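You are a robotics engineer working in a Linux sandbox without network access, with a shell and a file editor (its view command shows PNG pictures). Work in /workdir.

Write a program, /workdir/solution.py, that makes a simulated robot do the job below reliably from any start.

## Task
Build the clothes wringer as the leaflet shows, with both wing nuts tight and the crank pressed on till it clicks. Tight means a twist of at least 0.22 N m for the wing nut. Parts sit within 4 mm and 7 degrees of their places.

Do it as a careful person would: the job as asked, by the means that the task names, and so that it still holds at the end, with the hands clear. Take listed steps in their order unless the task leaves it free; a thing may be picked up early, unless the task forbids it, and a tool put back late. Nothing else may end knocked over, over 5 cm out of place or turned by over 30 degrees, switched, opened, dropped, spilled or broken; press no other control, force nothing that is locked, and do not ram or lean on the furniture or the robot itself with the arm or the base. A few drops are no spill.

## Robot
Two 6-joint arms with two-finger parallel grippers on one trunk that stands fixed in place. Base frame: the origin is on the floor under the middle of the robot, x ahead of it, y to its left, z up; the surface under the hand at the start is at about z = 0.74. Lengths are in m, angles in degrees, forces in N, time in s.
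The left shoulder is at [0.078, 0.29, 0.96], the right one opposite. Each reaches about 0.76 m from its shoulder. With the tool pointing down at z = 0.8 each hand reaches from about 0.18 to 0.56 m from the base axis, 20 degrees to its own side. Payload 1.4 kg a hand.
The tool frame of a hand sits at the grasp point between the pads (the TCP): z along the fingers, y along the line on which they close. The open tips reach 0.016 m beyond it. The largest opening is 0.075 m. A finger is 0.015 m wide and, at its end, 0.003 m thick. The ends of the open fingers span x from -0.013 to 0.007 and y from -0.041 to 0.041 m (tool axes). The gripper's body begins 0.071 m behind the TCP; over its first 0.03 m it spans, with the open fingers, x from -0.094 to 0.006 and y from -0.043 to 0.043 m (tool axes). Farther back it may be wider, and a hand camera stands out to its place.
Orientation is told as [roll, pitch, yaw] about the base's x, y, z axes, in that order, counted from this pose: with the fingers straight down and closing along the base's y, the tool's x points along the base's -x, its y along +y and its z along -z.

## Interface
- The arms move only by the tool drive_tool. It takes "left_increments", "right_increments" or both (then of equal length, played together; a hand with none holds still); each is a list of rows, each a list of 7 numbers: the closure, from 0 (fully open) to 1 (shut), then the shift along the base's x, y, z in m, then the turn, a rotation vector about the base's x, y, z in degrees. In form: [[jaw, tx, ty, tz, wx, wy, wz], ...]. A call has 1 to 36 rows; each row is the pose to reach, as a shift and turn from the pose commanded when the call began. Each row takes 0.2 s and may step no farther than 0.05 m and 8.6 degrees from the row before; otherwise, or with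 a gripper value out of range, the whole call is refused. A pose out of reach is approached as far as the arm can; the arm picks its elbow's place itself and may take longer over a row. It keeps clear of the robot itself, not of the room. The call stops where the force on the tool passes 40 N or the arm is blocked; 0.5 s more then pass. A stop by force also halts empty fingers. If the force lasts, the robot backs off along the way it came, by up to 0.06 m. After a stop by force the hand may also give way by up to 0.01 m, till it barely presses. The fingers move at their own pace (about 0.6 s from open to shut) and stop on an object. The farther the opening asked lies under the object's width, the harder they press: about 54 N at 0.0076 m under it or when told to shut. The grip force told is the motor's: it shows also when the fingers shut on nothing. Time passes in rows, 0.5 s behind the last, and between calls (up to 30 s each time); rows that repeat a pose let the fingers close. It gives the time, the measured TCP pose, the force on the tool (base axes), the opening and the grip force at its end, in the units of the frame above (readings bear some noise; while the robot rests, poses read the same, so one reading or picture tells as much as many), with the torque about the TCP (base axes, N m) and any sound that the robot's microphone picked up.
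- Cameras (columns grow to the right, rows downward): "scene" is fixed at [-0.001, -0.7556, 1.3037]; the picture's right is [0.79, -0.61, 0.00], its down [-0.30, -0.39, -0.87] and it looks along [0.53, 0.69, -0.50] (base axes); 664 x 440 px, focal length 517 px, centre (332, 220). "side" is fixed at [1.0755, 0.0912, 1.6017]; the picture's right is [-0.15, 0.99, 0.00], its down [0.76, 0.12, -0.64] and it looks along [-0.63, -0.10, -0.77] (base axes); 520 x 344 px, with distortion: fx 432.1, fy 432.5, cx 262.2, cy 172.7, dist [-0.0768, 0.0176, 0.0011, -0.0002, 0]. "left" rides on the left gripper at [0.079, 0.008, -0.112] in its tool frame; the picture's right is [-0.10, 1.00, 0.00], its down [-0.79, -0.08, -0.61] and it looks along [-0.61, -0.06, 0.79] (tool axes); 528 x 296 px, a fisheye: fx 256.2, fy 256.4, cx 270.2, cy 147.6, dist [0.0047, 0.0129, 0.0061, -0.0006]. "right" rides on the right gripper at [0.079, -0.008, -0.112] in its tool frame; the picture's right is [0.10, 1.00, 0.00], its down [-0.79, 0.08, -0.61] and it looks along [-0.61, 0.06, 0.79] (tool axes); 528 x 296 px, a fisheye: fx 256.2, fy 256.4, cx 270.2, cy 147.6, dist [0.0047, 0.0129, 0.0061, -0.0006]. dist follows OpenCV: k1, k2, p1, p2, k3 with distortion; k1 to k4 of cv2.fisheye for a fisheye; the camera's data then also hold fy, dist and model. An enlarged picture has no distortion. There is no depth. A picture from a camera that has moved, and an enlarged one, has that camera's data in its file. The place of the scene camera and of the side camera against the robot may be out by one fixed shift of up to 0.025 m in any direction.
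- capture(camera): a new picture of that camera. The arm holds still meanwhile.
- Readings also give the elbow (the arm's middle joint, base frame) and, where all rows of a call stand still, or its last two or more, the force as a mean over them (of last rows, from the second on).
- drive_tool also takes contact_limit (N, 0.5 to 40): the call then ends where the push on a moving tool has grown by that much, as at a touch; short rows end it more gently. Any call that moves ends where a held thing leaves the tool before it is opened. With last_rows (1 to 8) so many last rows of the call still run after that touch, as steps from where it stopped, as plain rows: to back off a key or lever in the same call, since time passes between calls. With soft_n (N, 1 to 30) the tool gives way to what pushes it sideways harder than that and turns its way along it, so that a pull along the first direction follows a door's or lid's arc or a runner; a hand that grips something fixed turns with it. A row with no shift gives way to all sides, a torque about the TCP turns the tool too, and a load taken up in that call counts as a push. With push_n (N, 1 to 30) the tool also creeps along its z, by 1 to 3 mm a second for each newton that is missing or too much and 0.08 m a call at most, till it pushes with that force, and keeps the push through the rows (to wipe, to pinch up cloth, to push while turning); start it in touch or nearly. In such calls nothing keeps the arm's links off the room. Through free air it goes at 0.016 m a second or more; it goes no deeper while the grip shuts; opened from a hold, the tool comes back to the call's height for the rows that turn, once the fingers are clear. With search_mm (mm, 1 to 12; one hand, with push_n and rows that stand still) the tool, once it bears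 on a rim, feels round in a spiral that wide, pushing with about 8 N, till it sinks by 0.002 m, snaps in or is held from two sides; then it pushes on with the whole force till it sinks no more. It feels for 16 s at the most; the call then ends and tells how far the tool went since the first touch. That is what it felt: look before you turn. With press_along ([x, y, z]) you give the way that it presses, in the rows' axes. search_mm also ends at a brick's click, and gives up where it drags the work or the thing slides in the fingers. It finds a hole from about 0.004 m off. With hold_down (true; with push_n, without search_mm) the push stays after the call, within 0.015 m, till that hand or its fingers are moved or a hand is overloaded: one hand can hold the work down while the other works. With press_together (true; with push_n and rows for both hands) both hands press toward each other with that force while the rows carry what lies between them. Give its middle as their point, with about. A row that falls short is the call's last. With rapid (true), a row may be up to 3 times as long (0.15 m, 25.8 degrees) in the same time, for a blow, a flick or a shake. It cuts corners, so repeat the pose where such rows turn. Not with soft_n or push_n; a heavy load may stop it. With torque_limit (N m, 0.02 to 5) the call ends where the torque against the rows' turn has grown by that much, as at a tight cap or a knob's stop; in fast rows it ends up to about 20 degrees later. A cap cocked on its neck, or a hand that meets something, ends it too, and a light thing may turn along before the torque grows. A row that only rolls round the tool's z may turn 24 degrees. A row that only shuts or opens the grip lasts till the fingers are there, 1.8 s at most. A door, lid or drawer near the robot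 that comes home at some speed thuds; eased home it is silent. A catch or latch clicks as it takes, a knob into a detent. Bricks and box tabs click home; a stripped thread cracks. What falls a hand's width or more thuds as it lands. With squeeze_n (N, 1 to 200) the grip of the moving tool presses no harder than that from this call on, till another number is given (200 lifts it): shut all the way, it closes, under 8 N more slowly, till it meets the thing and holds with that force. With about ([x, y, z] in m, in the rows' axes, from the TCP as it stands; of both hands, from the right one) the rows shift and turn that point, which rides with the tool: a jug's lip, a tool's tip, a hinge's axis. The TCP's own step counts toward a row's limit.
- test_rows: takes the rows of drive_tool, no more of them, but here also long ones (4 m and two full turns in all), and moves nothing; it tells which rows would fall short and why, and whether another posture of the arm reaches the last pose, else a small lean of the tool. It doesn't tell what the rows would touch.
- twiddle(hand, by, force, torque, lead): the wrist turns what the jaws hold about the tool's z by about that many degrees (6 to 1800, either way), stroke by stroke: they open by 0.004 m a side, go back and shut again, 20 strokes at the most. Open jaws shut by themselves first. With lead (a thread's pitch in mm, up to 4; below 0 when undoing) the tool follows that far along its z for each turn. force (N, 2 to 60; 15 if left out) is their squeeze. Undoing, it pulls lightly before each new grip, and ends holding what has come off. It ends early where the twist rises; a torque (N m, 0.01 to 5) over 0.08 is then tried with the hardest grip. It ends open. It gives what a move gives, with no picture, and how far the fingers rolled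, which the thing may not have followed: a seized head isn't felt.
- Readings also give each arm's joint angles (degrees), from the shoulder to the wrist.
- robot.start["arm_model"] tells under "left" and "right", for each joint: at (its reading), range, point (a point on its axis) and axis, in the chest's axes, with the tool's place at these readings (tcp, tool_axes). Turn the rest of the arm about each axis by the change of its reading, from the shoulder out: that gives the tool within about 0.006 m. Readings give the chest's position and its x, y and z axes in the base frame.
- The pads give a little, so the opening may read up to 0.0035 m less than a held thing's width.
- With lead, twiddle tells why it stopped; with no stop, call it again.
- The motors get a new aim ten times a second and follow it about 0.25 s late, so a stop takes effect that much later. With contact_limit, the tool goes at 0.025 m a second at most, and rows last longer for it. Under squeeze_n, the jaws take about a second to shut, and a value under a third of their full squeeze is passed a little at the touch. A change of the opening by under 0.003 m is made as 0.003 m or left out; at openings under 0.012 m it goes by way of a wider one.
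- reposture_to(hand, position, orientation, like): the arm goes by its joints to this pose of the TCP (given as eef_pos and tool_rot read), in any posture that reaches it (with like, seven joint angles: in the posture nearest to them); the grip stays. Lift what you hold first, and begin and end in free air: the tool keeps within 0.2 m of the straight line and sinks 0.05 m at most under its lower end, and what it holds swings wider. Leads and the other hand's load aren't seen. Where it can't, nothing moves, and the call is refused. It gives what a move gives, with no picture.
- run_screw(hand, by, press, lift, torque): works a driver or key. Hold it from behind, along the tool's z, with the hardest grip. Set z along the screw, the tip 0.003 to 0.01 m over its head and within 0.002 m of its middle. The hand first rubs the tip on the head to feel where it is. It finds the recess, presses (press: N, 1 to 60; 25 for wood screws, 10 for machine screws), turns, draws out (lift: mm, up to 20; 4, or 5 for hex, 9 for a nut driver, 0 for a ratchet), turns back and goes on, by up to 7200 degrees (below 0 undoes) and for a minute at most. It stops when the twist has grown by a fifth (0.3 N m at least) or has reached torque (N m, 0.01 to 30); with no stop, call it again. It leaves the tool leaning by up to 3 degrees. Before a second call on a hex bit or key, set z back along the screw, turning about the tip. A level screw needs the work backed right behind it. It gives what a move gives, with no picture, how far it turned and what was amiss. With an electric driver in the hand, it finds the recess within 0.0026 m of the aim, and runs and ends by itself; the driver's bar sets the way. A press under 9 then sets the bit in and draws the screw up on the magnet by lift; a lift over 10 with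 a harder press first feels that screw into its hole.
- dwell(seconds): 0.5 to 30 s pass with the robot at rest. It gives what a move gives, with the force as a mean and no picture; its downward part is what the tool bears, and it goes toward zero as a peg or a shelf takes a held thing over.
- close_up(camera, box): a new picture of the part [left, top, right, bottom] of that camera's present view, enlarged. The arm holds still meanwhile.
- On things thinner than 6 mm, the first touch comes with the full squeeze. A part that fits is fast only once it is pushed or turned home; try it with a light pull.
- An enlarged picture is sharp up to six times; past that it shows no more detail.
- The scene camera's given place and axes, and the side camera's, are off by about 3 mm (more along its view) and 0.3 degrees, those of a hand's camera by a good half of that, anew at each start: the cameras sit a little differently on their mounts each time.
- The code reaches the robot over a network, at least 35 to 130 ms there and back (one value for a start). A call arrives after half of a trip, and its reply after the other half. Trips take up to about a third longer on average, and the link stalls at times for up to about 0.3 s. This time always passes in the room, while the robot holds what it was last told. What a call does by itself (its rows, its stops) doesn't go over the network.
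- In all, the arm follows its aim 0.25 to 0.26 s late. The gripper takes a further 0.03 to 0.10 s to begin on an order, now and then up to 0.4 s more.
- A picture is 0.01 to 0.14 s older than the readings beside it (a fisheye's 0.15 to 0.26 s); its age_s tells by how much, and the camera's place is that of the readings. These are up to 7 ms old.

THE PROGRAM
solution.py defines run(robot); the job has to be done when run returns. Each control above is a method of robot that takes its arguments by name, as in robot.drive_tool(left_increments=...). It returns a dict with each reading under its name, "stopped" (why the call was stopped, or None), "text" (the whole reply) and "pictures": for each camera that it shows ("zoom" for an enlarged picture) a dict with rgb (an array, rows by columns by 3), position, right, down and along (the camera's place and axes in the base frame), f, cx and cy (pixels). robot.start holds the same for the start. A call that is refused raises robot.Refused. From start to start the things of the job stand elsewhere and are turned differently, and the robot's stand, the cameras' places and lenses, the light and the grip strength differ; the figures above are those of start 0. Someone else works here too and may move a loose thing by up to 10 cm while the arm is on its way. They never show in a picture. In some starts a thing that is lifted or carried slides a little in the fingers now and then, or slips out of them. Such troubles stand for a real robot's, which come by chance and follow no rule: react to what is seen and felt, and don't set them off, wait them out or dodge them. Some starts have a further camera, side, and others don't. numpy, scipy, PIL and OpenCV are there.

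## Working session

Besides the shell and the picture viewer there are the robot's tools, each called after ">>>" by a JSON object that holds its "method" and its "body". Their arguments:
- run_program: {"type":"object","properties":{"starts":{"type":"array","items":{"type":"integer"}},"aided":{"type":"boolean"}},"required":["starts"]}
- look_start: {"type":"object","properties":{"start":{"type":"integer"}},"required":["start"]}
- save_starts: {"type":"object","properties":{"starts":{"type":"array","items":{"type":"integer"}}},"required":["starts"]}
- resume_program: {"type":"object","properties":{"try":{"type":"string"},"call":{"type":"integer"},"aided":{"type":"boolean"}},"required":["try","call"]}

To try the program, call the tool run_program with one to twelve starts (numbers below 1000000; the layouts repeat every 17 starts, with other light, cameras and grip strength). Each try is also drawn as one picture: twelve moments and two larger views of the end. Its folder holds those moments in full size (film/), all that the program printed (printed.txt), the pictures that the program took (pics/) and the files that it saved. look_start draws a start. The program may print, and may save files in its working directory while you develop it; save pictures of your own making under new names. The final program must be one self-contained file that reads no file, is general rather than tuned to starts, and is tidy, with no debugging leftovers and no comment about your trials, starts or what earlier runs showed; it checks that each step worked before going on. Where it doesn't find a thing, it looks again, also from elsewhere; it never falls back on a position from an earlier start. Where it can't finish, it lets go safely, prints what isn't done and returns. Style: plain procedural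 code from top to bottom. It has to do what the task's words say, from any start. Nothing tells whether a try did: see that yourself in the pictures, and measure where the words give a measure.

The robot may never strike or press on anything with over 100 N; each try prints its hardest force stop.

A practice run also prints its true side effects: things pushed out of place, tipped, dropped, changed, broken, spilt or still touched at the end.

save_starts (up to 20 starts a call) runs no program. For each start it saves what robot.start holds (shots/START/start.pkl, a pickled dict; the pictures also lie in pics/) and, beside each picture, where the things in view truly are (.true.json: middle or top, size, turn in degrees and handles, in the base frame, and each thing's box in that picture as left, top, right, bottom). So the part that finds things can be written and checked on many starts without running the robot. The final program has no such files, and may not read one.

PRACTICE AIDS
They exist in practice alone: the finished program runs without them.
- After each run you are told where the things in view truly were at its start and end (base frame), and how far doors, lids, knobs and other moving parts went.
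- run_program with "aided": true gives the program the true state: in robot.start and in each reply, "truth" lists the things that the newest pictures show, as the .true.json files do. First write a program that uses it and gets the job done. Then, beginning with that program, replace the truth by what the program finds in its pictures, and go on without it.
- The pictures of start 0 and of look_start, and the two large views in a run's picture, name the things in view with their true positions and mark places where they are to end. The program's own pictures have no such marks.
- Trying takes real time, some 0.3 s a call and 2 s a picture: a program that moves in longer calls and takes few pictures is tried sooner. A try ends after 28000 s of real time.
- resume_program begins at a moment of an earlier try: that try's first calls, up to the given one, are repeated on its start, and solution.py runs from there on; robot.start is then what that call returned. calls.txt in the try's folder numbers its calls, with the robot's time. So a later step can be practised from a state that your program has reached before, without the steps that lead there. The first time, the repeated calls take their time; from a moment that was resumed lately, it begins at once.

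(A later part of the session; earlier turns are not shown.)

```bash
cd /workdir; cat src/50_motion.py src/60_sight.py
```

```text
# ---------------------------------------------------------------- moving

def follow_play(arm, commands):
    """Keeps track of the side of its play on which each joint will lie after these commands."""
    motor = arm.joints
    for joints in joints_for(arm, np.array(commands)) - arm.sag:
        step = motor.clip(joints - LAG - 0.1, joints + LAG + 0.1) - motor
        motor, arm.play = motor + step, (arm.play + step / PLAY).clip(-1, 1)


def yielding(arm, joints, points, force):
    """By how many degrees the soft joints give way, in each of many postures, when a point of the hand pushes with a force."""
    links = link_poses(arm, joints)
    links[6] = links[6] @ pose(-TCP_ASIDE * X)
    torques = [(link[:, :3, :3] @ axis * np.cross(points - link[:, :3, 3], force)).sum(1) for link, axis in zip(links[1:], AXES)]
    return np.transpose(torques) / STIFFNESS


def braced(arm, commands):
    """The commands, changed by as much as the joints give way under the load that the hand bears or is to exert."""
    tools = np.array(commands)
    joints = joints_for(arm, tools)
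    loads = [(apply(thing.pose, thing.model.centre), thing.borne * Z) for thing in held_by(arm)] + arm.thrusts
    joints = joints + sum(yielding(arm, joints, apply(tools, point[None])[:, 0], force) for point, force in loads)
    return list(tool_at(arm, joints.clip(JOINT_LOW - 1, JOINT_HIGH + 1)))


def drive(arm, commands, pace=0.04, **options):
    """Leads the arm through commanded poses, at most pace (m) a row. Returns why it was stopped, if it was."""
    follow_play(arm, commands)
    path, corners = [], braced(arm, commands)
    for start, end in zip([arm.sent] + corners, corners):
        length, angle = gap(start, end)
        count = int(max(length / pace, angle / min(7.5, 400 * pace))) + 1
        path += [blend(start, end, step / count) for step in range(1, count + 1)]
    while path:
        count = next((n for n, place in enumerate(path) if n == 36 or gap(place, arm.sent)[1] > 95), len(path))
        closure = float(np.clip(1 - arm.opening / OPENING, 0, 1))
        rows = [[closure, *np.concatenate(difference(place, arm.sent)).tolist()] for place in path[:count]]
        reply = cell.robot.drive_tool(**{arm.name + '_increments': rows}, **options)
        take_readings(reply)
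        if reply['stopped']:
            for either in cell.arms:
                either.command, either.sent, either.thrusts = either.reading, either.reading, []
            return reply['stopped']
        if 'out of reach' in reply['text']:
            arm.command = tool_at(arm, arm.joints + arm.sag)
            arm.sent = braced(arm, [arm.command])[0]
            return 'a pose was out of reach'
        arm.sent, path = path[count - 1], path[count:]
    arm.command = commands[-1]
    return None


def drive_freely(arm, commands, pace=0.04):
    stopped = drive(arm, commands, pace)
    if stopped:
        raise RuntimeError(f'the {arm.name} arm was stopped: {stopped}')


def set_jaws(arm, opening, **options):
    arm.opening = min(opening, OPENING)
    drive(arm, [arm.command], **options)


def joint_line(start, end, step=5):
    return np.linspace(start, end, int(np.abs(end - start).max() / step) + 2)[1:]


def leading(arm, postures):
    """Commands that lead each joint by its sag and by the lag that its friction gives, and the joints' last ways."""
    ways = np.zeros(6)
    last, commands = arm.joints, []
    lead = joints_for(arm, arm.command) - arm.joints
    for joints in postures:
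        moving = np.abs(joints - last) > 0.15
        ways, last = np.where(moving, np.sign(joints - last), ways), np.where(moving, joints, last)
        commands.append(tool_at(arm, joints + np.where(ways == 0, lead, arm.sag + ways * LAG)))
    return commands, ways


def learn_sag(arm, missed):
    """Takes over most of what the joints missed, but little of a miss so wide that something must have been in the way."""
    arm.sag = arm.sag + 0.7 * missed / max(1, gap(tool_at(arm, arm.joints + missed), arm.reading)[0] / 0.008, np.abs(missed).max() / 5)


def limit_sag(arm):
    """A large sag only holds for the posture in which it was learnt."""
    arm.sag = arm.sag / max(1, np.abs(arm.sag).max())


def follow(arm, postures, pace=0.04):
    """Moves through joint postures in free air."""
    commands, ways = leading(arm, postures)
    drive_freely(arm, commands + commands[-1:], pace)
    if gap(arm.reading, tool_at(arm, postures[-1]))[0] > 0.02:
        relax(arm)
        raise RuntimeError(f'the {arm.name} arm fell short of its goal')
    learn_sag(arm, np.abs(ways) * (postures[-1] - arm.joints))


def glide(arm, *targets, pace=0.02):
    """Moves the tool along straight lines through true poses."""
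    start, postures = arm.reading, []
    for target in targets:
        end = reading_for(arm, target)
        length, angle = gap(start, end)
        count = int(max(length / pace, angle / 6)) + 1
        postures += [joints_for(arm, blend(start, end, step / count)) for step in range(1, count + 1)]
        start = end
    follow(arm, postures, 1.5 * pace)


def work(arm, targets, pace=0.04, **options):
    """Moves the tool through true poses while it is in touch with something. Returns why it was stopped, if it was."""
    return drive(arm, leading(arm, [joints_for(arm, reading_for(arm, target)) for target in targets])[0], pace, **options)


def relax(arm):
    """Takes the push off the tool where it stands."""
    arm.thrusts = []
    limit_sag(arm)
    drive(arm, [tool_at(arm, arm.joints + arm.sag)] * 2, 0.01)


def settle(arm, target, way=-Z, run_up=0.014):
    """Brings the tool to a true pose with a slow run-up along the way.

    The joints stick, slip and have play. They only come to rest alike if they always arrive from the same side.
    """
    wanted = reading_for(arm, target)
    run = joints_for(arm, wanted) - joints_for(arm, shifted(wanted, -run_up * way))
    ways = np.where(np.abs(run) > 0.1, np.sign(run), (1, 1, 1, 1, -1, -1))
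    play, arm.play = arm.play, ways
    joints = joints_for(arm, reading_for(arm, target))
    arm.play = play
    run = ways * np.maximum(np.abs(run), 2 * PLAY + 0.25)
    aim = joints + arm.sag + ways * LAG
    start = aim - run - 2 * ways * LAG
    drive_freely(arm, [tool_at(arm, posture) for posture in (start, start, *(aim - share * run for share in (0.7, 0.45, 0.25, 0.1, 0, 0)))])
    learn_sag(arm, joints - arm.joints)


def surroundings(arm, but=()):
    """The bodies that the arm must keep clear of."""
    things = [thing for thing in cell.things if thing.holder is not arm and not any(thing is other for other in but)]
    return bodies_of(things) + cell.fixtures + arm_bodies(other_arm(arm))


def height_of(movers, places):
    """The height of the movers' lowest corner at each place."""
    corners = np.vstack([apply(offset, model.corners) for model, offset in movers])
    return (places[:, 2, :3] @ corners.T).min(1) + places[:, 2, 3]


def room_along(arm, postures, width=None):
    """The clearance of the arm, with what it holds, at each of the postures."""
    links = link_poses(arm, np.array(postures))
    tools = true_pose(arm, links[6])
    movers = gripper(arm.width if width is None else width) + [(thing.model, thing.pose) for thing in held_by(arm)]
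    obstacles = surroundings(arm)
    cap = 0.025
    return np.minimum.reduce([clearance(movers, tools, obstacles, cap), height_of(movers, tools) - cell.table - 8 * MM,
                              clearance([(WRIST, np.eye(4))], links[4], obstacles, cap),
                              clearance([(FOREARM, np.eye(4))], links[3], arm_bodies(other_arm(arm)), cap)])


def wind_out(arm, reading):
    """Postures that lead from a pose toward the open space before the robot, each step to where there is most room."""
    steps, run = 0.016 * unit(np.delete(block(*[(-1, 0, 1)] * 3), 13, axis=0)), []
    way = unit((0.27, reading[1, 3] / 2 + 0.1 * arm.side, 1.1) - reading[:3, 3])
    for _ in range(20):
        postures = joints_for(arm, shifted(reading, steps))
        merits = 10 * np.log(room_along(arm, postures).clip(0, 0.02) + 2 * MM) + leeway(postures).clip(None, 3) + 250 * steps @ way
        reading = shifted(reading, steps[merits.argmax()])
        run.append(postures[merits.argmax()])
    return np.array(run)


def ways_off(arm, reading, winding):
    """Runs of postures that lead from a pose into more open space: straight, upward after a step aside, or winding."""
    back = -reading[:3, 2]
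    homeward = unit((arm.foot - reading[:3, 3]) * (1, 1, 0))
    shifts = (0.04 * Z, 0.05 * back, 0.1 * Z, 0.07 * (Z + homeward), 0.11 * back, 0.18 * Z, 0.05 * Z - 0.12 * X,
              0.1 * Z - 0.18 * X, 0.15 * Z + 0.1 * homeward, 0.25 * Z + 0.1 * homeward, 0.12 * Z + 0.2 * homeward)
    paths = [np.outer((0.25, 0.5, 0.75, 1), shift) for shift in shifts]
    paths += [step + np.outer((0, 0.05, 0.1, 0.15), Z) for step in (0.03 * X, -0.03 * X, 0.04 * back)]
    runs = [joints_for(arm, shifted(reading, path)) for path in paths]
    if winding:
        wound = wind_out(arm, reading)
        runs += [wound[:count] for count in (4, 8, 14, 20)]
    return [[]] + [list(run) for run in runs if leeway(run).min() > -3]


def route(arm, goal, worst=150):
    """The joint postures of a short and roomy way to a true pose, or None if all ways are worse than allowed."""
    start, end = arm.joints, joints_for(arm, reading_for(arm, goal))
    if leeway(end) < -4:
        return None
    ends = tool_at(arm, np.array([start, end]))
    tight = room_along(arm, [start, end])
    marks = np.array([(0, 0, 0), (0.05, 0, -0.06), (-0.05, 0.04, -0.06)])

    def lines(corners):
        return np.vstack([joint_line(a, b, 2.0) for a, b in zip(corners, corners[1:])])

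    def length(corners):
        return np.abs(np.diff(corners, axis=0)[:, :4]).max(1).sum()

    def narrowness(corners, every=1):
        """A cost for passing near things, other than by leaving or entering the two ends."""
        if len(corners) == 1:
            return 0.0
        postures = lines(corners)[::-every]
        away = np.linalg.norm(apply(tool_at(arm, postures), marks)[:, None] - apply(ends, marks), axis=3).max(2)
        room = room_along(arm, postures)
        least = room[room < (np.minimum(tight, 0.012) - 2.5 * MM + np.maximum(0.12 * away, 0.3 * away - 0.006)).min(1)].min(initial=0.02)
        return 1 / max(least + 2 * MM, 1e-9) - 1 / 0.022

    outs = [(run, narrowness(run)) for run in ([start] + run for run in ways_off(arm, ends[0], worst > 200))]
    ins = [(run, narrowness(run)) for run in (run[::-1] + [end] for run in ways_off(arm, ends[1], worst > 200))]
    plans = []
    for out, leaving in outs:
        for into, entering in ins:
            middle = (out[-1] + into[0]) / 2
            raised = np.r_[middle[0], -15, 80, 85, middle[4:]]
            for via in ([], [(middle + raised) / 2], [raised]):
                plans.append((length(out + via + into) + leaving + entering + 10 * len(via), out, via, into))
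    best, limit = None, length([start, end]) + worst
    for cost, out, via, into in sorted(plans, key=lambda plan: plan[0]):
        crossing = [out[-1], *via, into[0]]
        if cost < limit and cost + narrowness(crossing, 6) < limit and cost + narrowness(crossing) < limit:
            best, limit = out + via + into, cost + narrowness(crossing)
    return None if best is None else lines(best)


def travel(arm, goal, postures=None):
    """Moves along a route, the slower the less room it has."""
    for worst in (90, 1500):
        postures = route(arm, goal, worst) if postures is None else postures
    if postures is None:
        raise RuntimeError(f'no clear way for the {arm.name} arm')
    limit_sag(arm)
    postures = np.vstack([arm.joints, postures])
    points = tool_at(arm, postures)
    steps = np.array([max(length / 0.035, angle / 6.5) for length, angle in map(gap, points, points[1:])])
    room = minimum_filter1d(room_along(arm, postures), 4)[1:]
    times = np.r_[0, np.cumsum(steps / np.interp(room, (0.003, 0.012, 0.024), (0.16, 0.33, 1)))]
    moments = np.linspace(0, times[-1], int(times[-1]) + 2)[1:]
    follow(arm, np.column_stack([np.interp(moments, times, column) for column in postures.T]), 0.048)


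def rest_pose(arm):
    return tool_pose((0.27, 0.42 * arm.side, 1.05), 20, 25 * arm.side)


def park(arm):
    """Brings the arm to its rest, and before it the other one if that is in the way."""
    if gap(true_pose(arm), rest_pose(arm))[0] > 0.04:
        postures = route(arm, rest_pose(arm), 120)
        postures = route(arm, rest_pose(arm), 300) if postures is None else postures
        if postures is None and gap(true_pose(other_arm(arm)), rest_pose(other_arm(arm)))[0] > 0.04:
            travel(other_arm(arm), rest_pose(other_arm(arm)))
        travel(arm, rest_pose(arm), postures)


# ---------------------------------------------------------------- looking with the hands' cameras

GOOD_FIT = 0.42


def in_lens(arm, point):
    """Where the hand's fisheye shows a point, and whether that is within its picture."""
    local = apply(inverse(true_pose(arm) @ arm.mount), point)
    pixel = (arm.lens['cx'], arm.lens['cy']) + arm.lens['f'] * np.arctan2(np.hypot(*local[:2]), local[2]) * unit(local[:2])
    return pixel, ((pixel > 0) & (pixel < arm.lens['rgb'].shape[1::-1])).all()


def snap(arm, point, radius):
    """An enlarged picture of what lies within the radius of a point."""
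    distance = np.linalg.norm(point - apply(true_pose(arm), arm.mount[:3, 3]))
    half = np.clip(arm.lens['f'] * np.arctan2(radius, distance), 25, 145)
    middle = in_lens(arm, point)[0].clip(half, np.array(arm.lens['rgb'].shape[1::-1]) - half)
    box = [int(edge) for edge in (*(middle - half), *(middle + half))]
    view = make_view(cell.robot.close_up(camera=arm.name, box=box)['pictures']['zoom'])
    view.arm, view.reading, view.width, view.other_arm = arm, arm.reading, arm.width, arm_bodies(other_arm(arm))
    age_errors()
    update_view(view)
    return view


def update_view(view):
    tool = true_pose(view.arm, view.reading)
    view.pose = tool @ view.arm.mount
    view.screens = [(model, tool @ offset) for model, offset in gripper(view.width)[:3]] + view.other_arm


def find_fingers(arm):
    """Corrects the camera's place on the hand from where it shows the fingers."""
    view = snap(arm, apply(true_pose(arm), -0.015 * Z), 0.06)
    view.pose, view.screens = arm.mount, [(HAND, np.eye(4))]
    fit = refine([view], gripper(arm.width)[:2], arm.mount[:3, 3], spread_of(2 * MM, 0.15), (14, 8, 4, 3))
    if fit.score > 0.3:
        arm.mount = inverse(fit.motion) @ arm.mount


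def effects_on(thing, pivot):
    """How the filter's errors shift a thing's point and turn the thing."""
    effects = np.zeros((6, len(cell.errors)))
    if cell.frame in (thing, thing.holder):
        effects[:, FRAME_ERRORS] = carried(cell.frame.pose, pivot)
    elif thing.holder is not None:
        effects[:, thing.holder.errors] = error_effects(thing.holder, thing.holder.joints, pivot)
    if thing is cell.subject:
        effects[:, SUBJECT_ERRORS] = carried(place_of(thing) @ pose(thing.model.centre), pivot)
    return effects


def doubt_against_frame(thing, pivot):
    effects = effects_on(thing, pivot) - effects_on(cell.frame, pivot)
    return effects @ cell.doubt @ effects.T


def take_up(thing, shift, degrees):
    """Makes the thing the subject, its pose in doubt by so much along and about the base's axes."""
    cell.subject = thing
    set_doubt(SUBJECT_ERRORS, spread_of(shift, degrees, place_of(thing)[:3, :3].T))


def upset(thing):
    """What the filter's doubt grows by if the frame or the subject has slid on the table or between the pads, or been shifted."""
    extra, errors = np.zeros_like(cell.doubt), FRAME_ERRORS if thing is cell.frame else SUBJECT_ERRORS
    if thing.holder in cell.arms:
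        extra[errors, errors] = spread_of((6 * MM, 0.5 * MM, 6 * MM), (1, 10, 1), thing.pose[:3, :3].T)
    elif thing.holder is None and thing.model.size > 0.1:
        extra[errors, errors] = spread_of((8 * MM, 8 * MM, 0.1 * MM), (0.02, 0.02, 2), thing.pose[:3, :3].T)
    else:
        extra[errors, errors] = spread_of(6 * MM, min(10, 0.3 / thing.model.size))
    return extra


def fit_in(view, thing, doubt):
    """Fits a thing to the view near its expected pose. The evidence weighs the edges met against the surprise."""
    place = place_of(thing)
    screens = bodies_of(other for other in cell.things if other is not thing)
    shown = visible_edges(view, thing.model, place, screens)
    pivot = apply(place, thing.model.points[shown].mean(0) if len(shown) else thing.model.centre)
    effects = effects_on(thing, pivot)
    effects[:, view.arm.errors] -= error_effects(view.arm, joints_for(view.arm, view.reading), pivot)
    expected = effects @ doubt @ effects.T
    fit = register(view, (thing.model, place), pivot, 2 * expected + spread_of(0.7 * MM, 0.3), screens)
    shift, spin = difference(fit.motion @ pose(pivot), pose(pivot))
    depth = np.linalg.norm(pivot - view.pose[:3, 3])
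    flaws = spread_of(depth * np.array([0.001, 0.001, 0.003]), 0.1 + 0.01 / thing.model.size, view.pose[:3, :3])
    fit.twist, fit.effects, fit.doubt = np.r_[shift, np.radians(spin)], effects, doubt
    fit.weight = np.linalg.solve(np.eye(6) + fit.information @ (flaws + expected), fit.information)
    fit.evidence = fit.count * (fit.score - GOOD_FIT + 0.05 * (thing.kind == 'spring')) - fit.twist @ fit.weight @ fit.twist / 3
    return fit


def learn(view, fit):
    """Updates the filter, and the poses that it looks after, with a fit."""
    linked = fit.doubt @ fit.effects.T
    cell.errors += linked @ fit.weight @ fit.twist
    cell.doubt = fit.doubt - linked @ fit.weight @ linked.T
    cell.doubt = (cell.doubt + cell.doubt.T) / 2
    for body, errors, centre in ((cell.frame, FRAME_ERRORS, 0), (cell.subject, SUBJECT_ERRORS, 1)):
        if body is not None:
            pivot, twist = pose(centre * body.model.centre), cell.errors[errors]
            body.pose = body.pose @ pivot @ pose(twist[:3], rot(np.degrees(twist[3:]))) @ inverse(pivot)
        cell.errors[errors] = 0
    cell.table = cell.frame.pose[2, 3]
    update_view(view)


def observe(view, thing, least=3):
    """Measures the frame or the subject in the view. Tells whether there was enough evidence of it."""
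    fit = fit_in(view, thing, cell.doubt)
    if fit.count > 25 and (fit.score < 0.62 or fit.twist @ fit.weight @ fit.twist > 20):
        bolder = fit_in(view, thing, cell.doubt + upset(thing))
        bolder.evidence -= 6 + 0.06 * bolder.count
        fit = max(fit, bolder, key=lambda fit: fit.evidence)
    if fit.evidence > least:
        learn(view, fit)
    return fit.evidence > least


def directions(leans, bearings):
    """Unit vectors that lean from the vertical by so many degrees, toward each of the bearings."""
    return [rot(Z, bearing) @ rot(Y, lean) @ Z for lean in leans for bearing in bearings]


def facing(side):
    """A rotation whose z axis points against the side."""
    return Rotation.align_vectors([-side], [Z])[0].as_matrix()


def look_from(arm, point, distance, sides, costs=None, avoid=()):
    """Moves the camera to see a point from one of the sides, the cheaper or else the earlier the better.

    Tells whether it could.
    """
    tools, merits = [], []
    for side, cost in zip(sides, np.linspace(0, 15, len(sides)) if costs is None else costs):
        for raised in (15, 5):
            tools += list(pose(point + distance * side, rot(side, np.arange(0, 360, 20)) @ facing(side) @ rot(X, -raised)))
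            merits += [raised / 3 - cost] * 18
    tools = np.array(tools) @ inverse(arm.mount)
    joints = postures_for(arm, tools)
    merits += leeway(joints).clip(None, 12) - np.abs(joints - arm.joints).max(1) / 20 - np.abs(joints[:, 5]) / 15
    movers = gripper(arm.width) + [(thing.model, thing.pose) for thing in held_by(arm)]
    usable = np.flatnonzero((leeway(joints) > 2) & (height_of(movers, tools) > cell.table + 0.03))
    usable = usable[clearance(movers, tools[usable], surroundings(arm) + list(avoid), 0.025) > 0.02]
    for index in usable[np.argsort(-merits[usable])][:30]:
        apart = clearance(arm_bodies(arm, tools[index], arm.width), np.eye(4)[None], avoid, 0.025)[0]
        postures = route(arm, tools[index]) if min(apart, room_along(arm, joints[[index]])[0]) > 0.018 else None
        if postures is not None:
            travel(arm, tools[index], postures)
            return True
    return False


def blur_from(eye, point, thing, screens):
    """The 6 x 6 spread that a close picture of a point, taken from the eye, would leave in a thing's pose."""
    view = SimpleNamespace(pose=pose(eye, facing(unit(eye - point))), f=264 / 0.06 * np.linalg.norm(eye - point), cx=264, cy=264,
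                           rgb=np.empty((528, 528, 0)), screens=screens)
    place, information = place_of(thing), inverse(spread_of(0.02, 10))
    index = visible_edges(view, thing.model, place, bodies_of(other for other in cell.things if other is not thing), most=150)
    if len(index):
        points = apply(place, thing.model.points[index])
        slopes = edge_slopes(view, points, edge_pixels(view, points, thing.model.tangents[index] @ place[:3, :3].T)[1], point)
        information += slopes.T @ slopes / 20
    return inverse(information)
```

```bash
cd /workdir; cat src/65_search.py src/70_survey.py
```

```text
# ---------------------------------------------------------------- finding things on the table

UPRIGHT = np.eye(3)
NUT_ON_ITS_SIDE = [rot(X, 90) @ rot(Z, roll) for roll in (19, -19)]
BOARD = 8 * MM
PLANKS = ('bridge', 'feed board')
LARGE_PARTS = ('drip pan', 'grey roller', 'cream roller', 'crank', *PLANKS)
SMALL_PARTS = ('bottom bearing', 'tall bearing', 'pinned bearing', 'spring', 'wing nut')
TINTS = {'drip pan': (0.55, 0, 0.02), 'grey roller': (0.24, -0.02, 0), 'cream roller': (0.52, 0.03, 0.05),
         'crank': (-0.18, 0.58, 0.11), 'bridge': (0.03, 0.45, 0.09), 'feed board': (0.28, 0.18, 0.31)}


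def turned(rotations, first, last, step):
    return [rot(Z, yaw) @ rotation for rotation in rotations for yaw in np.arange(first, last, step)]


def ways_to_lie(kind, toppled=False):
    """The rotations in which a kind of part may be found."""
    if kind == 'spring':
        return turned([UPRIGHT], 0, 360, 90) + turned([rot(X, lean) @ rot(Z, spin) for lean in (90, 58) for spin in (0, 120, 240)], 0, 360, 15)
    if kind == 'wing nut':
        return turned([UPRIGHT] + toppled * [rot(X, 180)], 0, 180, 12) + turned(NUT_ON_ITS_SIDE + toppled * [rot(X, 112)], 0, 360, 12)
    if kind == 'crank':
        return turned([rot(Y, -90)] + toppled * [rot(Y, 90)], 0, 360, 10)
    if 'bearing' in kind:
        standing = turned([UPRIGHT], 0, 180, 12)
        leaning = [rot(Y, lean) @ rotation for lean in (20, -20) for rotation in standing]
        return standing + leaning + toppled * turned([rot(X, 180), rot(X, 90), rot(Y, 90)], 0, 360, 12)
    if kind == 'parts board':
        return turned([UPRIGHT], -3 - 9 * toppled, 4 + 9 * toppled, 3)
    return turned([UPRIGHT], 0, 360, 4) if toppled else turned([UPRIGHT, rot(Z, 180)][:1 + (kind == 'grey roller')], 82, 99, 4)


def resting(kind, rotation, point, level):
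    """The pose of a part that is turned so and rests at that level, its middle over the point."""
    model = FRAME if kind == 'frame' else MODELS[kind]
    middle = rotation @ model.centre
    return pose((point[0] - middle[0], point[1] - middle[1], level - (model.corners @ rotation[2]).min()), rotation)


def masked_responses(view, shrink, known):
    """The edge maps of the view, blank at known bodies; of large ones, on which parts may lie, only at their edges."""
    maps = responses(view, shrink).copy()
    mask = np.zeros(maps.shape[1:], np.uint8)
    for model, place in list(known) + view.screens:
        if model.size > 0.1:
            pixels = project(view, apply(place, model.points[visible_edges(view, model, place, most=3000)]))
            mask[tuple((pixels[:, ::-1] / shrink).astype(int).T)] = 1
        for corners in model.pieces if model.size <= 0.1 else ():
            points = apply(place, corners)
            if apply(inverse(view.pose), points)[:, 2].min() > 0.02:
                cv2.fillConvexPoly(mask, cv2.convexHull(((project(view, points) + 0.5) / shrink).astype(np.int32)), 1)
    mask = cv2.dilate(mask, np.ones((2 * round(4 / shrink) + 1,) * 2))
    mask[[0, -1]] = mask[:, [0, -1]] = 1
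    maps[:, mask > 0] = 0.1
    return maps


def scan(view, maps, shrink, model, place, offsets):
    """The best of the offsets from a pose for the model's edges, as (score, pose)."""
    index = visible_edges(view, model, place, most=120, anywhere=True)
    index = index[np.searchsorted(np.cumsum(model.lengths[index]), np.linspace(0.005, 0.995, 90) * model.lengths[index].sum())]
    points = apply(place, model.points[index])
    normals = edge_pixels(view, points, model.tangents[index] @ place[:3, :3].T)[1]
    ways = np.round(np.arctan2(normals[:, 1], normals[:, 0]) * 8 / np.pi).astype(int) % 8
    points = apply(inverse(view.pose), points).astype(np.float32)
    for some, kept in ((slice(2, None, 5), len(offsets) // 12 + 1), (slice(None), 1)):
        x, y, z = points[some].T[:, None] + (offsets @ view.pose[:3, :3]).astype(np.float32).T[:, :, None]
        scale = np.float32(view.f / shrink) / np.maximum(z, 0.02)
        rows = (y * scale + (view.cy / shrink + 0.5)).astype(np.int32).clip(0, maps.shape[1] - 1)
        columns = (x * scale + (view.cx / shrink + 0.5)).astype(np.int32).clip(0, maps.shape[2] - 1)
        scores = maps[ways[some], rows, columns].mean(1)
        offsets, best = offsets[np.argsort(-scores)[:kept]], scores.max()
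    return best, shifted(place, offsets[0])


def candidates(view, kind, rotations, level, low, high, known=(), count=6):
    """The likeliest poses of a kind of thing whose middle lies between two corners of the table's plane."""
    model = FRAME if kind == 'frame' else MODELS[kind]
    step, tile = (4 * MM, 0.12) if model.size > 0.1 else (1.6 * MM, 0.05)
    depth = np.linalg.norm(np.r_[(np.array(low) + high) / 2, level] - view.pose[:3, 3])
    shrink = int(np.clip(round(0.7 * step * view.f / depth), 1, 6))
    maps = masked_responses(view, shrink, known)
    steps = np.arange(-tile / 2, tile / 2, step)
    offsets = block(steps, steps, (0,))
    found = []
    for centre in block(*(np.arange(a + tile / 2, b + tile / 2, tile) for a, b in zip(low, high)), (level,)):
        if in_picture(view, project(view, centre), -0.4 * tile * view.f / depth):
            found += [scan(view, maps, shrink, model, resting(kind, rotation, centre, level), offsets) for rotation in rotations]
    chosen = []
    for score, place in sorted(found, key=lambda entry: -entry[0]):
        alike = sum(np.linalg.norm(apply(place, model.centre) - apply(other, model.centre)) < 0.012 for other in chosen)
        if alike < 2 and len(chosen) < count:
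            chosen.append(place)
    return chosen


def on_level(view, pixel, level):
    """The point at that height which a pixel shows."""
    ray = view.pose[:3, :3] @ ((pixel[0] - view.cx) / view.f, (pixel[1] - view.cy) / view.f, 1)
    return view.pose[:3, 3] + ray * (level - view.pose[2, 3]) / min(ray[2], -0.05)


def busy_spots(view, known, level):
    """The points at a level around which edges gather that no known body explains, the busiest first."""
    scale = view.f / np.linalg.norm(on_level(view, np.array(view.rgb.shape[1::-1]) / 2, level) - view.pose[:3, 3]) / 2
    maps = np.array([cv2.GaussianBlur(layer, (0, 0), 7 * MM * scale) for layer in masked_responses(view, 2, known)])
    busy = np.sort(maps, axis=0)[2:6].mean(0)
    rows, columns = np.nonzero((busy > 0.125) & (busy >= cv2.dilate(busy, np.ones((int(0.02 * scale) | 1,) * 2))))
    return [on_level(view, (2 * columns[k], 2 * rows[k]), level) for k in np.argsort(-busy[rows, columns])[:12]]


def holes_seen(view, model, place):
    """Evidence from whether a plank's holes look dark; its straight edges alone could be those of any board."""
    evidence = 0.0
    for hole in model.holes:
        points = apply(place, np.vstack([hole, hole + block((-5, 5), (-5, 5), (0,)) * MM]))
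        pixels = project(view, points)
        if in_picture(view, pixels).all() and not screened(view.screens, view.pose[:3, 3], points).any():
            inside, *around = (view.tones[round(row), round(column)].mean() for column, row in pixels)
            evidence += 100 * (np.clip(min(around) - inside, 0, 0.5) - 0.25)
    return evidence


def tint_seen(view, kind, place, known):
    """Evidence from a large part's colour: how much lighter than the picture it is, and how much redder and yellower than grey."""
    line = block((0,), (-25, -35, -45), (-54.5,)) if kind == 'crank' else block((0,), range(-80, 81, 20), (5,))
    points = apply(place, line * MM)
    pixels = project(view, points)
    pixels = pixels[in_picture(view, pixels) & ~screened(known + view.screens, view.pose[:3, 3], points)]
    if kind not in TINTS or not len(pixels):
        return 0.0
    red, green, blue = np.median([view.tones[round(row), round(column)] for column, row in pixels], axis=0)
    miss = np.array([green - np.median(view.tones[::8, ::8, 1]), red - green, green - blue]) - TINTS[kind]
    weights = (50, 90, 150) if kind in ('crank', 'bridge') else (160 if 'roller' in kind else 100, 250, 250)
    return max(30 - np.linalg.norm(miss * weights), -60)


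def weigh(views, kind, place, known, in_line=True):
    """Fits a supposed part to the views, one after the other, and sums up the evidence for it.

    In line means that the pose already matches the first view.
    """
    model = MODELS[kind]
    spread = spread_of(5 * MM, (6, 6, 8)) if model.size < 0.1 else spread_of((8 * MM, 8 * MM, 2 * MM), (0.5, 0.5, 2))
    find = SimpleNamespace(kind=kind, evidence=0.0, score=0.0, sightings=0)
    for view in views:
        slack, pivot = spread + spread_of(1.5 * MM, 0.5), apply(place, model.centre)
        if in_line and view is views[0]:
            fit = refine([view], [(model, place)], pivot, slack, (8, 6, 4, 3), known)
        else:
            fit = register(view, (model, place), pivot, slack + spread_of(model.size / 60, 0), known, tries=2)
        if fit.count > 12:
            find.evidence += (fit.count * (fit.score - 0.4) + holes_seen(view, model, fit.motion @ place)
                              + tint_seen(view, kind, fit.motion @ place, known))
            if fit.score > GOOD_FIT:
                place, spread = fit.motion @ place, inverse(inverse(slack) + fit.information)
                find.score, find.sightings = max(find.score, fit.score), find.sightings + 1
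        if not find.sightings:
            break
    find.place, find.middle = place, apply(place, model.centre)
    return find


def lacking(kind):
    return 1 + (kind in SMALL_PARTS or kind == 'feed board') - sum(thing.kind == kind for thing in cell.things)


def overlap(first, second):
    """Whether one of two bodies has matter deep within the other's bounds."""
    for (model, place), (other, other_place) in ((first, second), (second, first)):
        cores = apply(inverse(other_place) @ place, 0.7 * model.outline + 0.3 * model.centre)
        if (distances(other, cores, 0.0) < -1.5 * MM).mean() > 0.02 or np.linalg.norm(cores.mean(0) - other.centre) < 0.012:
            return True
    return False


def accept(finds):
    """Takes the best find at each place for true, as far as such parts are lacking."""
    taken = parts_known() + cell.fixtures
    for find in sorted(finds, key=lambda find: -find.evidence):
        body = MODELS[find.kind], find.place
        sure = (find.evidence > 12 and find.score > 0.52) if find.kind in SMALL_PARTS else (find.evidence > 50 and find.score > 0.62)
        if sure and not any(overlap(body, other) for other in taken):
            taken.append(body)
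            if lacking(find.kind):
                cell.things.append(make_thing(find.kind, find.place))


def with_rollers_paired(finds):
    """The rollers differ in little but their lightness, so of the finds of both only the best pair is kept."""
    greys, creams = ([find for find in finds if find.kind == kind and find.score > 0.62] for kind in ('grey roller', 'cream roller'))
    pairs = [[grey, cream] for grey in greys for cream in creams if np.linalg.norm(grey.middle - cream.middle) > 0.04]
    best = max(pairs, key=lambda pair: sum(max(find.evidence, 0) for find in pair), default=greys + creams)
    return best + [find for find in finds if 'roller' not in find.kind]


def parts_known(but=None):
    return bodies_of(thing for thing in cell.things if thing.kind != 'parts board' and thing is not but)


def find_large_parts(areas, kinds, reach, toppled=False):
    """Looks within reach of the middles of some areas, a list of (middle, views).

    The planks come last: when other parts are known, their straight edges mislead less.
    """
    for some in ([kind for kind in kinds if kind not in PLANKS], [kind for kind in kinds if kind in PLANKS]):
        known, finds = parts_known(), []
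        for kind in filter(lacking, some):
            level = cell.table + BOARD * (0 if kind == 'parts board' else 1 + (kind in PLANKS))
            for middle, views in areas:
                finds += [weigh([view] + [other for other in views if other is not view], kind, place, known)
                          for view in views for place in candidates(view, kind, ways_to_lie(kind, toppled), level,
                                                                    middle[:2] - reach, middle[:2] + reach, known)]
        accept(with_rollers_paired(finds))


def find_small_parts(views, kinds, toppled=False):
    known, finds = parts_known(), []
    steps = np.arange(-15, 16, 1.5) * MM
    for view in views:
        maps = masked_responses(view, 3, known)
        for spot in busy_spots(view, known, cell.table + 0.02) if any(map(lacking, kinds)) else ():
            if any(find.score > 0.62 and find.sightings > 1 and np.linalg.norm(find.middle - spot) < 0.02 for find in finds):
                continue
            for kind in filter(lacking, kinds):
                scans = [scan(view, maps, 3, MODELS[kind], resting(kind, rotation, spot, cell.table + 0.006), block(steps, steps, (0,)))
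                         for rotation in ways_to_lie(kind, toppled)]
                finds += [weigh([view] + [other for other in views if other is not view], kind, place, known)
                          for score, place in sorted(scans, key=lambda entry: -entry[0])[:3] if score > (0.24 if kind == 'spring' else 0.3)]
    accept(finds)


def frame_in(view, yaws):
    """The best pose and score of the frame in a view of the whole table."""
    places = candidates(view, 'frame', turned([UPRIGHT], *yaws), cell.table, (0.25, -0.36), (0.85, 0.36))
    fits = [refine([view], [(FRAME, place)], apply(place, FRAME.centre), spread_of(0.015, (0.3, 0.3, 4)), (6, 4, 3))
            for place in places]
    return max(((fit.motion @ place, fit.score) for fit, place in zip(fits, places)), key=lambda entry: entry[1])


def in_frame(*point):
    return apply(cell.frame.pose, point)


def sight_frame(arm, bearing, leans=(50, 60, 40)):
    """Measures the frame, and with it the arm, from a good way off."""
    middle = in_frame(0, 0.04 * arm.side, 0.09)
    bearings = 180 - arm.side * (bearing + np.array([0, -15, 15, -30]))
    return look_from(arm, middle, 0.36, directions(leans, bearings)) and observe(snap(arm, middle, 0.17), cell.frame, 25)


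def find_frame():
    """Finds the frame roughly with a fixed camera, then exactly with both hands' cameras."""
    cell.frame = make_thing('frame', np.eye(4))
    cameras = [name for name in ('scene', 'side') if name in cell.robot.start['pictures']]
    for camera, yaws in [('scene', (-18, 19, 6))] + [(name, (-90, 90, 6)) for name in cameras]:
        height, width = cell.robot.start['pictures'][camera]['rgb'].shape[:2]
        view = make_view(cell.robot.close_up(camera=camera, box=[0, 0, width, height])['pictures']['zoom'])
        place, score = frame_in(view, yaws)
        if score > 0.5:
            put_frame(place, 0.025)
            cell.things = [cell.frame]
        for arm in cell.arms:
            park(arm)
        if score > 0.5 and all([calibrate(arm) for arm in cell.arms]):
            cell.fixtures.append((LEAFLET, cell.frame.pose))
            return
    raise RuntimeError('the frame was not found')


def regain_frame():
    """Measures the frame from afar, and finds it anew if it has been moved."""
    for arm in sorted(cell.arms, key=lambda arm: len(held_by(arm))):
        for bearing in (30, 0):
            if look_from(arm, in_frame(0, 0, 0.09), 0.42, directions((45, 55, 35), 180 - arm.side * (bearing + np.array([0, -15, 15])))):
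                view = snap(arm, in_frame(0, 0, 0.09), 0.24)
                if observe(view, cell.frame, 14):
                    return
                place, score = frame_in(view, (yaw_of(cell.frame.pose) - 24, yaw_of(cell.frame.pose) + 25, 6))
                believed = cell.frame.pose
                put_frame(place, 6 * MM)
                if observe(view, cell.frame, 14):
                    return
                cell.frame.pose = believed
        park(arm)
    raise RuntimeError('the frame was not found again')


def put_frame(place, doubt):
    cell.frame.pose = pose((*place[:2, 3], cell.table), rot(Z, yaw_of(place)))
    set_doubt(FRAME_ERRORS, spread_of((doubt, doubt, doubt / 8), (0.05, 0.05, 1)))


def yaw_of(place):
    return np.degrees(np.arctan2(place[1, 0], place[0, 0]))


def calibrate(arm):
    set_jaws(arm, OPENING)
    find_fingers(arm)
    seen = sum(sight_frame(arm, bearing) for bearing in (50, 5))
    park(arm)
    return seen > 0


def views_of(arm, point, distance, radius, leans, bearing):
    """A list with one view of a point from above, or an empty one if the camera can't get there."""
    if not look_from(arm, point, distance, directions(leans, 180 - arm.side * (bearing + np.array([0, -20, 20, -45, 45, 80])))):
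        return []
    view = snap(arm, point, radius)
    observe(view, cell.frame, 8)
    return [view]


def survey():
    """Finds the loose parts, which are laid out beside the frame and before it."""
    beside, before = [], []
    for arm in cell.arms:
        beside.append(views_of(arm, in_frame(-0.08, 0.31 * arm.side, 0.02), 0.47, 0.25, (35, 45, 25), 10)
                      + views_of(arm, in_frame(-0.17, 0.29 * arm.side, 0.02), 0.34, 0.17, (20, 30, 10), -10))
        before += views_of(arm, in_frame(-0.17, 0.12 * arm.side, 0.02), 0.3, 0.115, (20, 30, 10), 30)
        before += views_of(arm, in_frame(-0.17, 0, 0.02), 0.3, 0.115, (30, 20, 40), 50)
        park(arm)
    for view in sum(beside, before):
        update_view(view)
    find_large_parts([(in_frame(-0.165, 0, 0), before)], ['parts board'], 0.06)
    for board in cell.things[1:]:
        board.pose = resting(board.kind, rot(Z, yaw_of(board.pose)), middle_of(board), cell.table)
    find_large_parts([(in_frame(-0.07, 0.32 * arm.side, 0), views) for arm, views in zip(cell.arms, beside)], LARGE_PARTS, 0.17)
    find_small_parts(before, SMALL_PARTS)
    cell.last_seen = in_frame(-0.17, 0, 0)
    search(cell.last_seen)


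def forget_gone(views):
    """Forgets the loose parts that the views should show but don't."""
    for thing in held_by(None):
        if thing.kind in SMALL_PARTS + LARGE_PARTS:
            others = bodies_of(other for other in cell.things if other is not thing)
            middle = apply(thing.pose, thing.model.centre)
            showing = [view for view in views if in_picture(view, project(view, middle), 60)
                       and not screened(others + view.screens, view.pose[:3, 3], middle[None])[0]]
            if len(showing) > 1 and not any(weigh([view], thing.kind, thing.pose, others, False).sightings for view in showing):
                forget(thing)


def forget(thing):
    cell.things = [other for other in cell.things if other is not thing]
    cell.subject = None


def search(near):
    """Looks for the parts that are lacking, from a point outward, over all the table in reach."""
    spots = block(np.arange(0.27, 0.7, 0.14), np.arange(-0.56, 0.6, 0.16), (cell.table + 0.02,))
    spots = spots[np.argsort(np.linalg.norm(spots - near, axis=1))]
    for spot in [np.r_[near[:2], cell.table + 0.02], *spots]:
        small, large = (list(filter(lacking, kinds)) for kinds in (SMALL_PARTS, LARGE_PARTS))
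        if not small + large:
            break
        arm = min(cell.arms, key=lambda arm: np.linalg.norm(arm.foot - spot) + len(held_by(arm)))
        park(other_arm(arm))
        distance, radius = (0.3, 0.125) if small else (0.42, 0.23)
        views = views_of(arm, spot, distance, radius, (20, 30, 10, 45), -10) + views_of(arm, spot, distance, radius, (35, 45, 25), 50)
        forget_gone(views)
        for toppled in (False, True):
            find_small_parts(views, SMALL_PARTS, toppled)
        find_large_parts([(spot, views)], LARGE_PARTS, 0.17, True)
```

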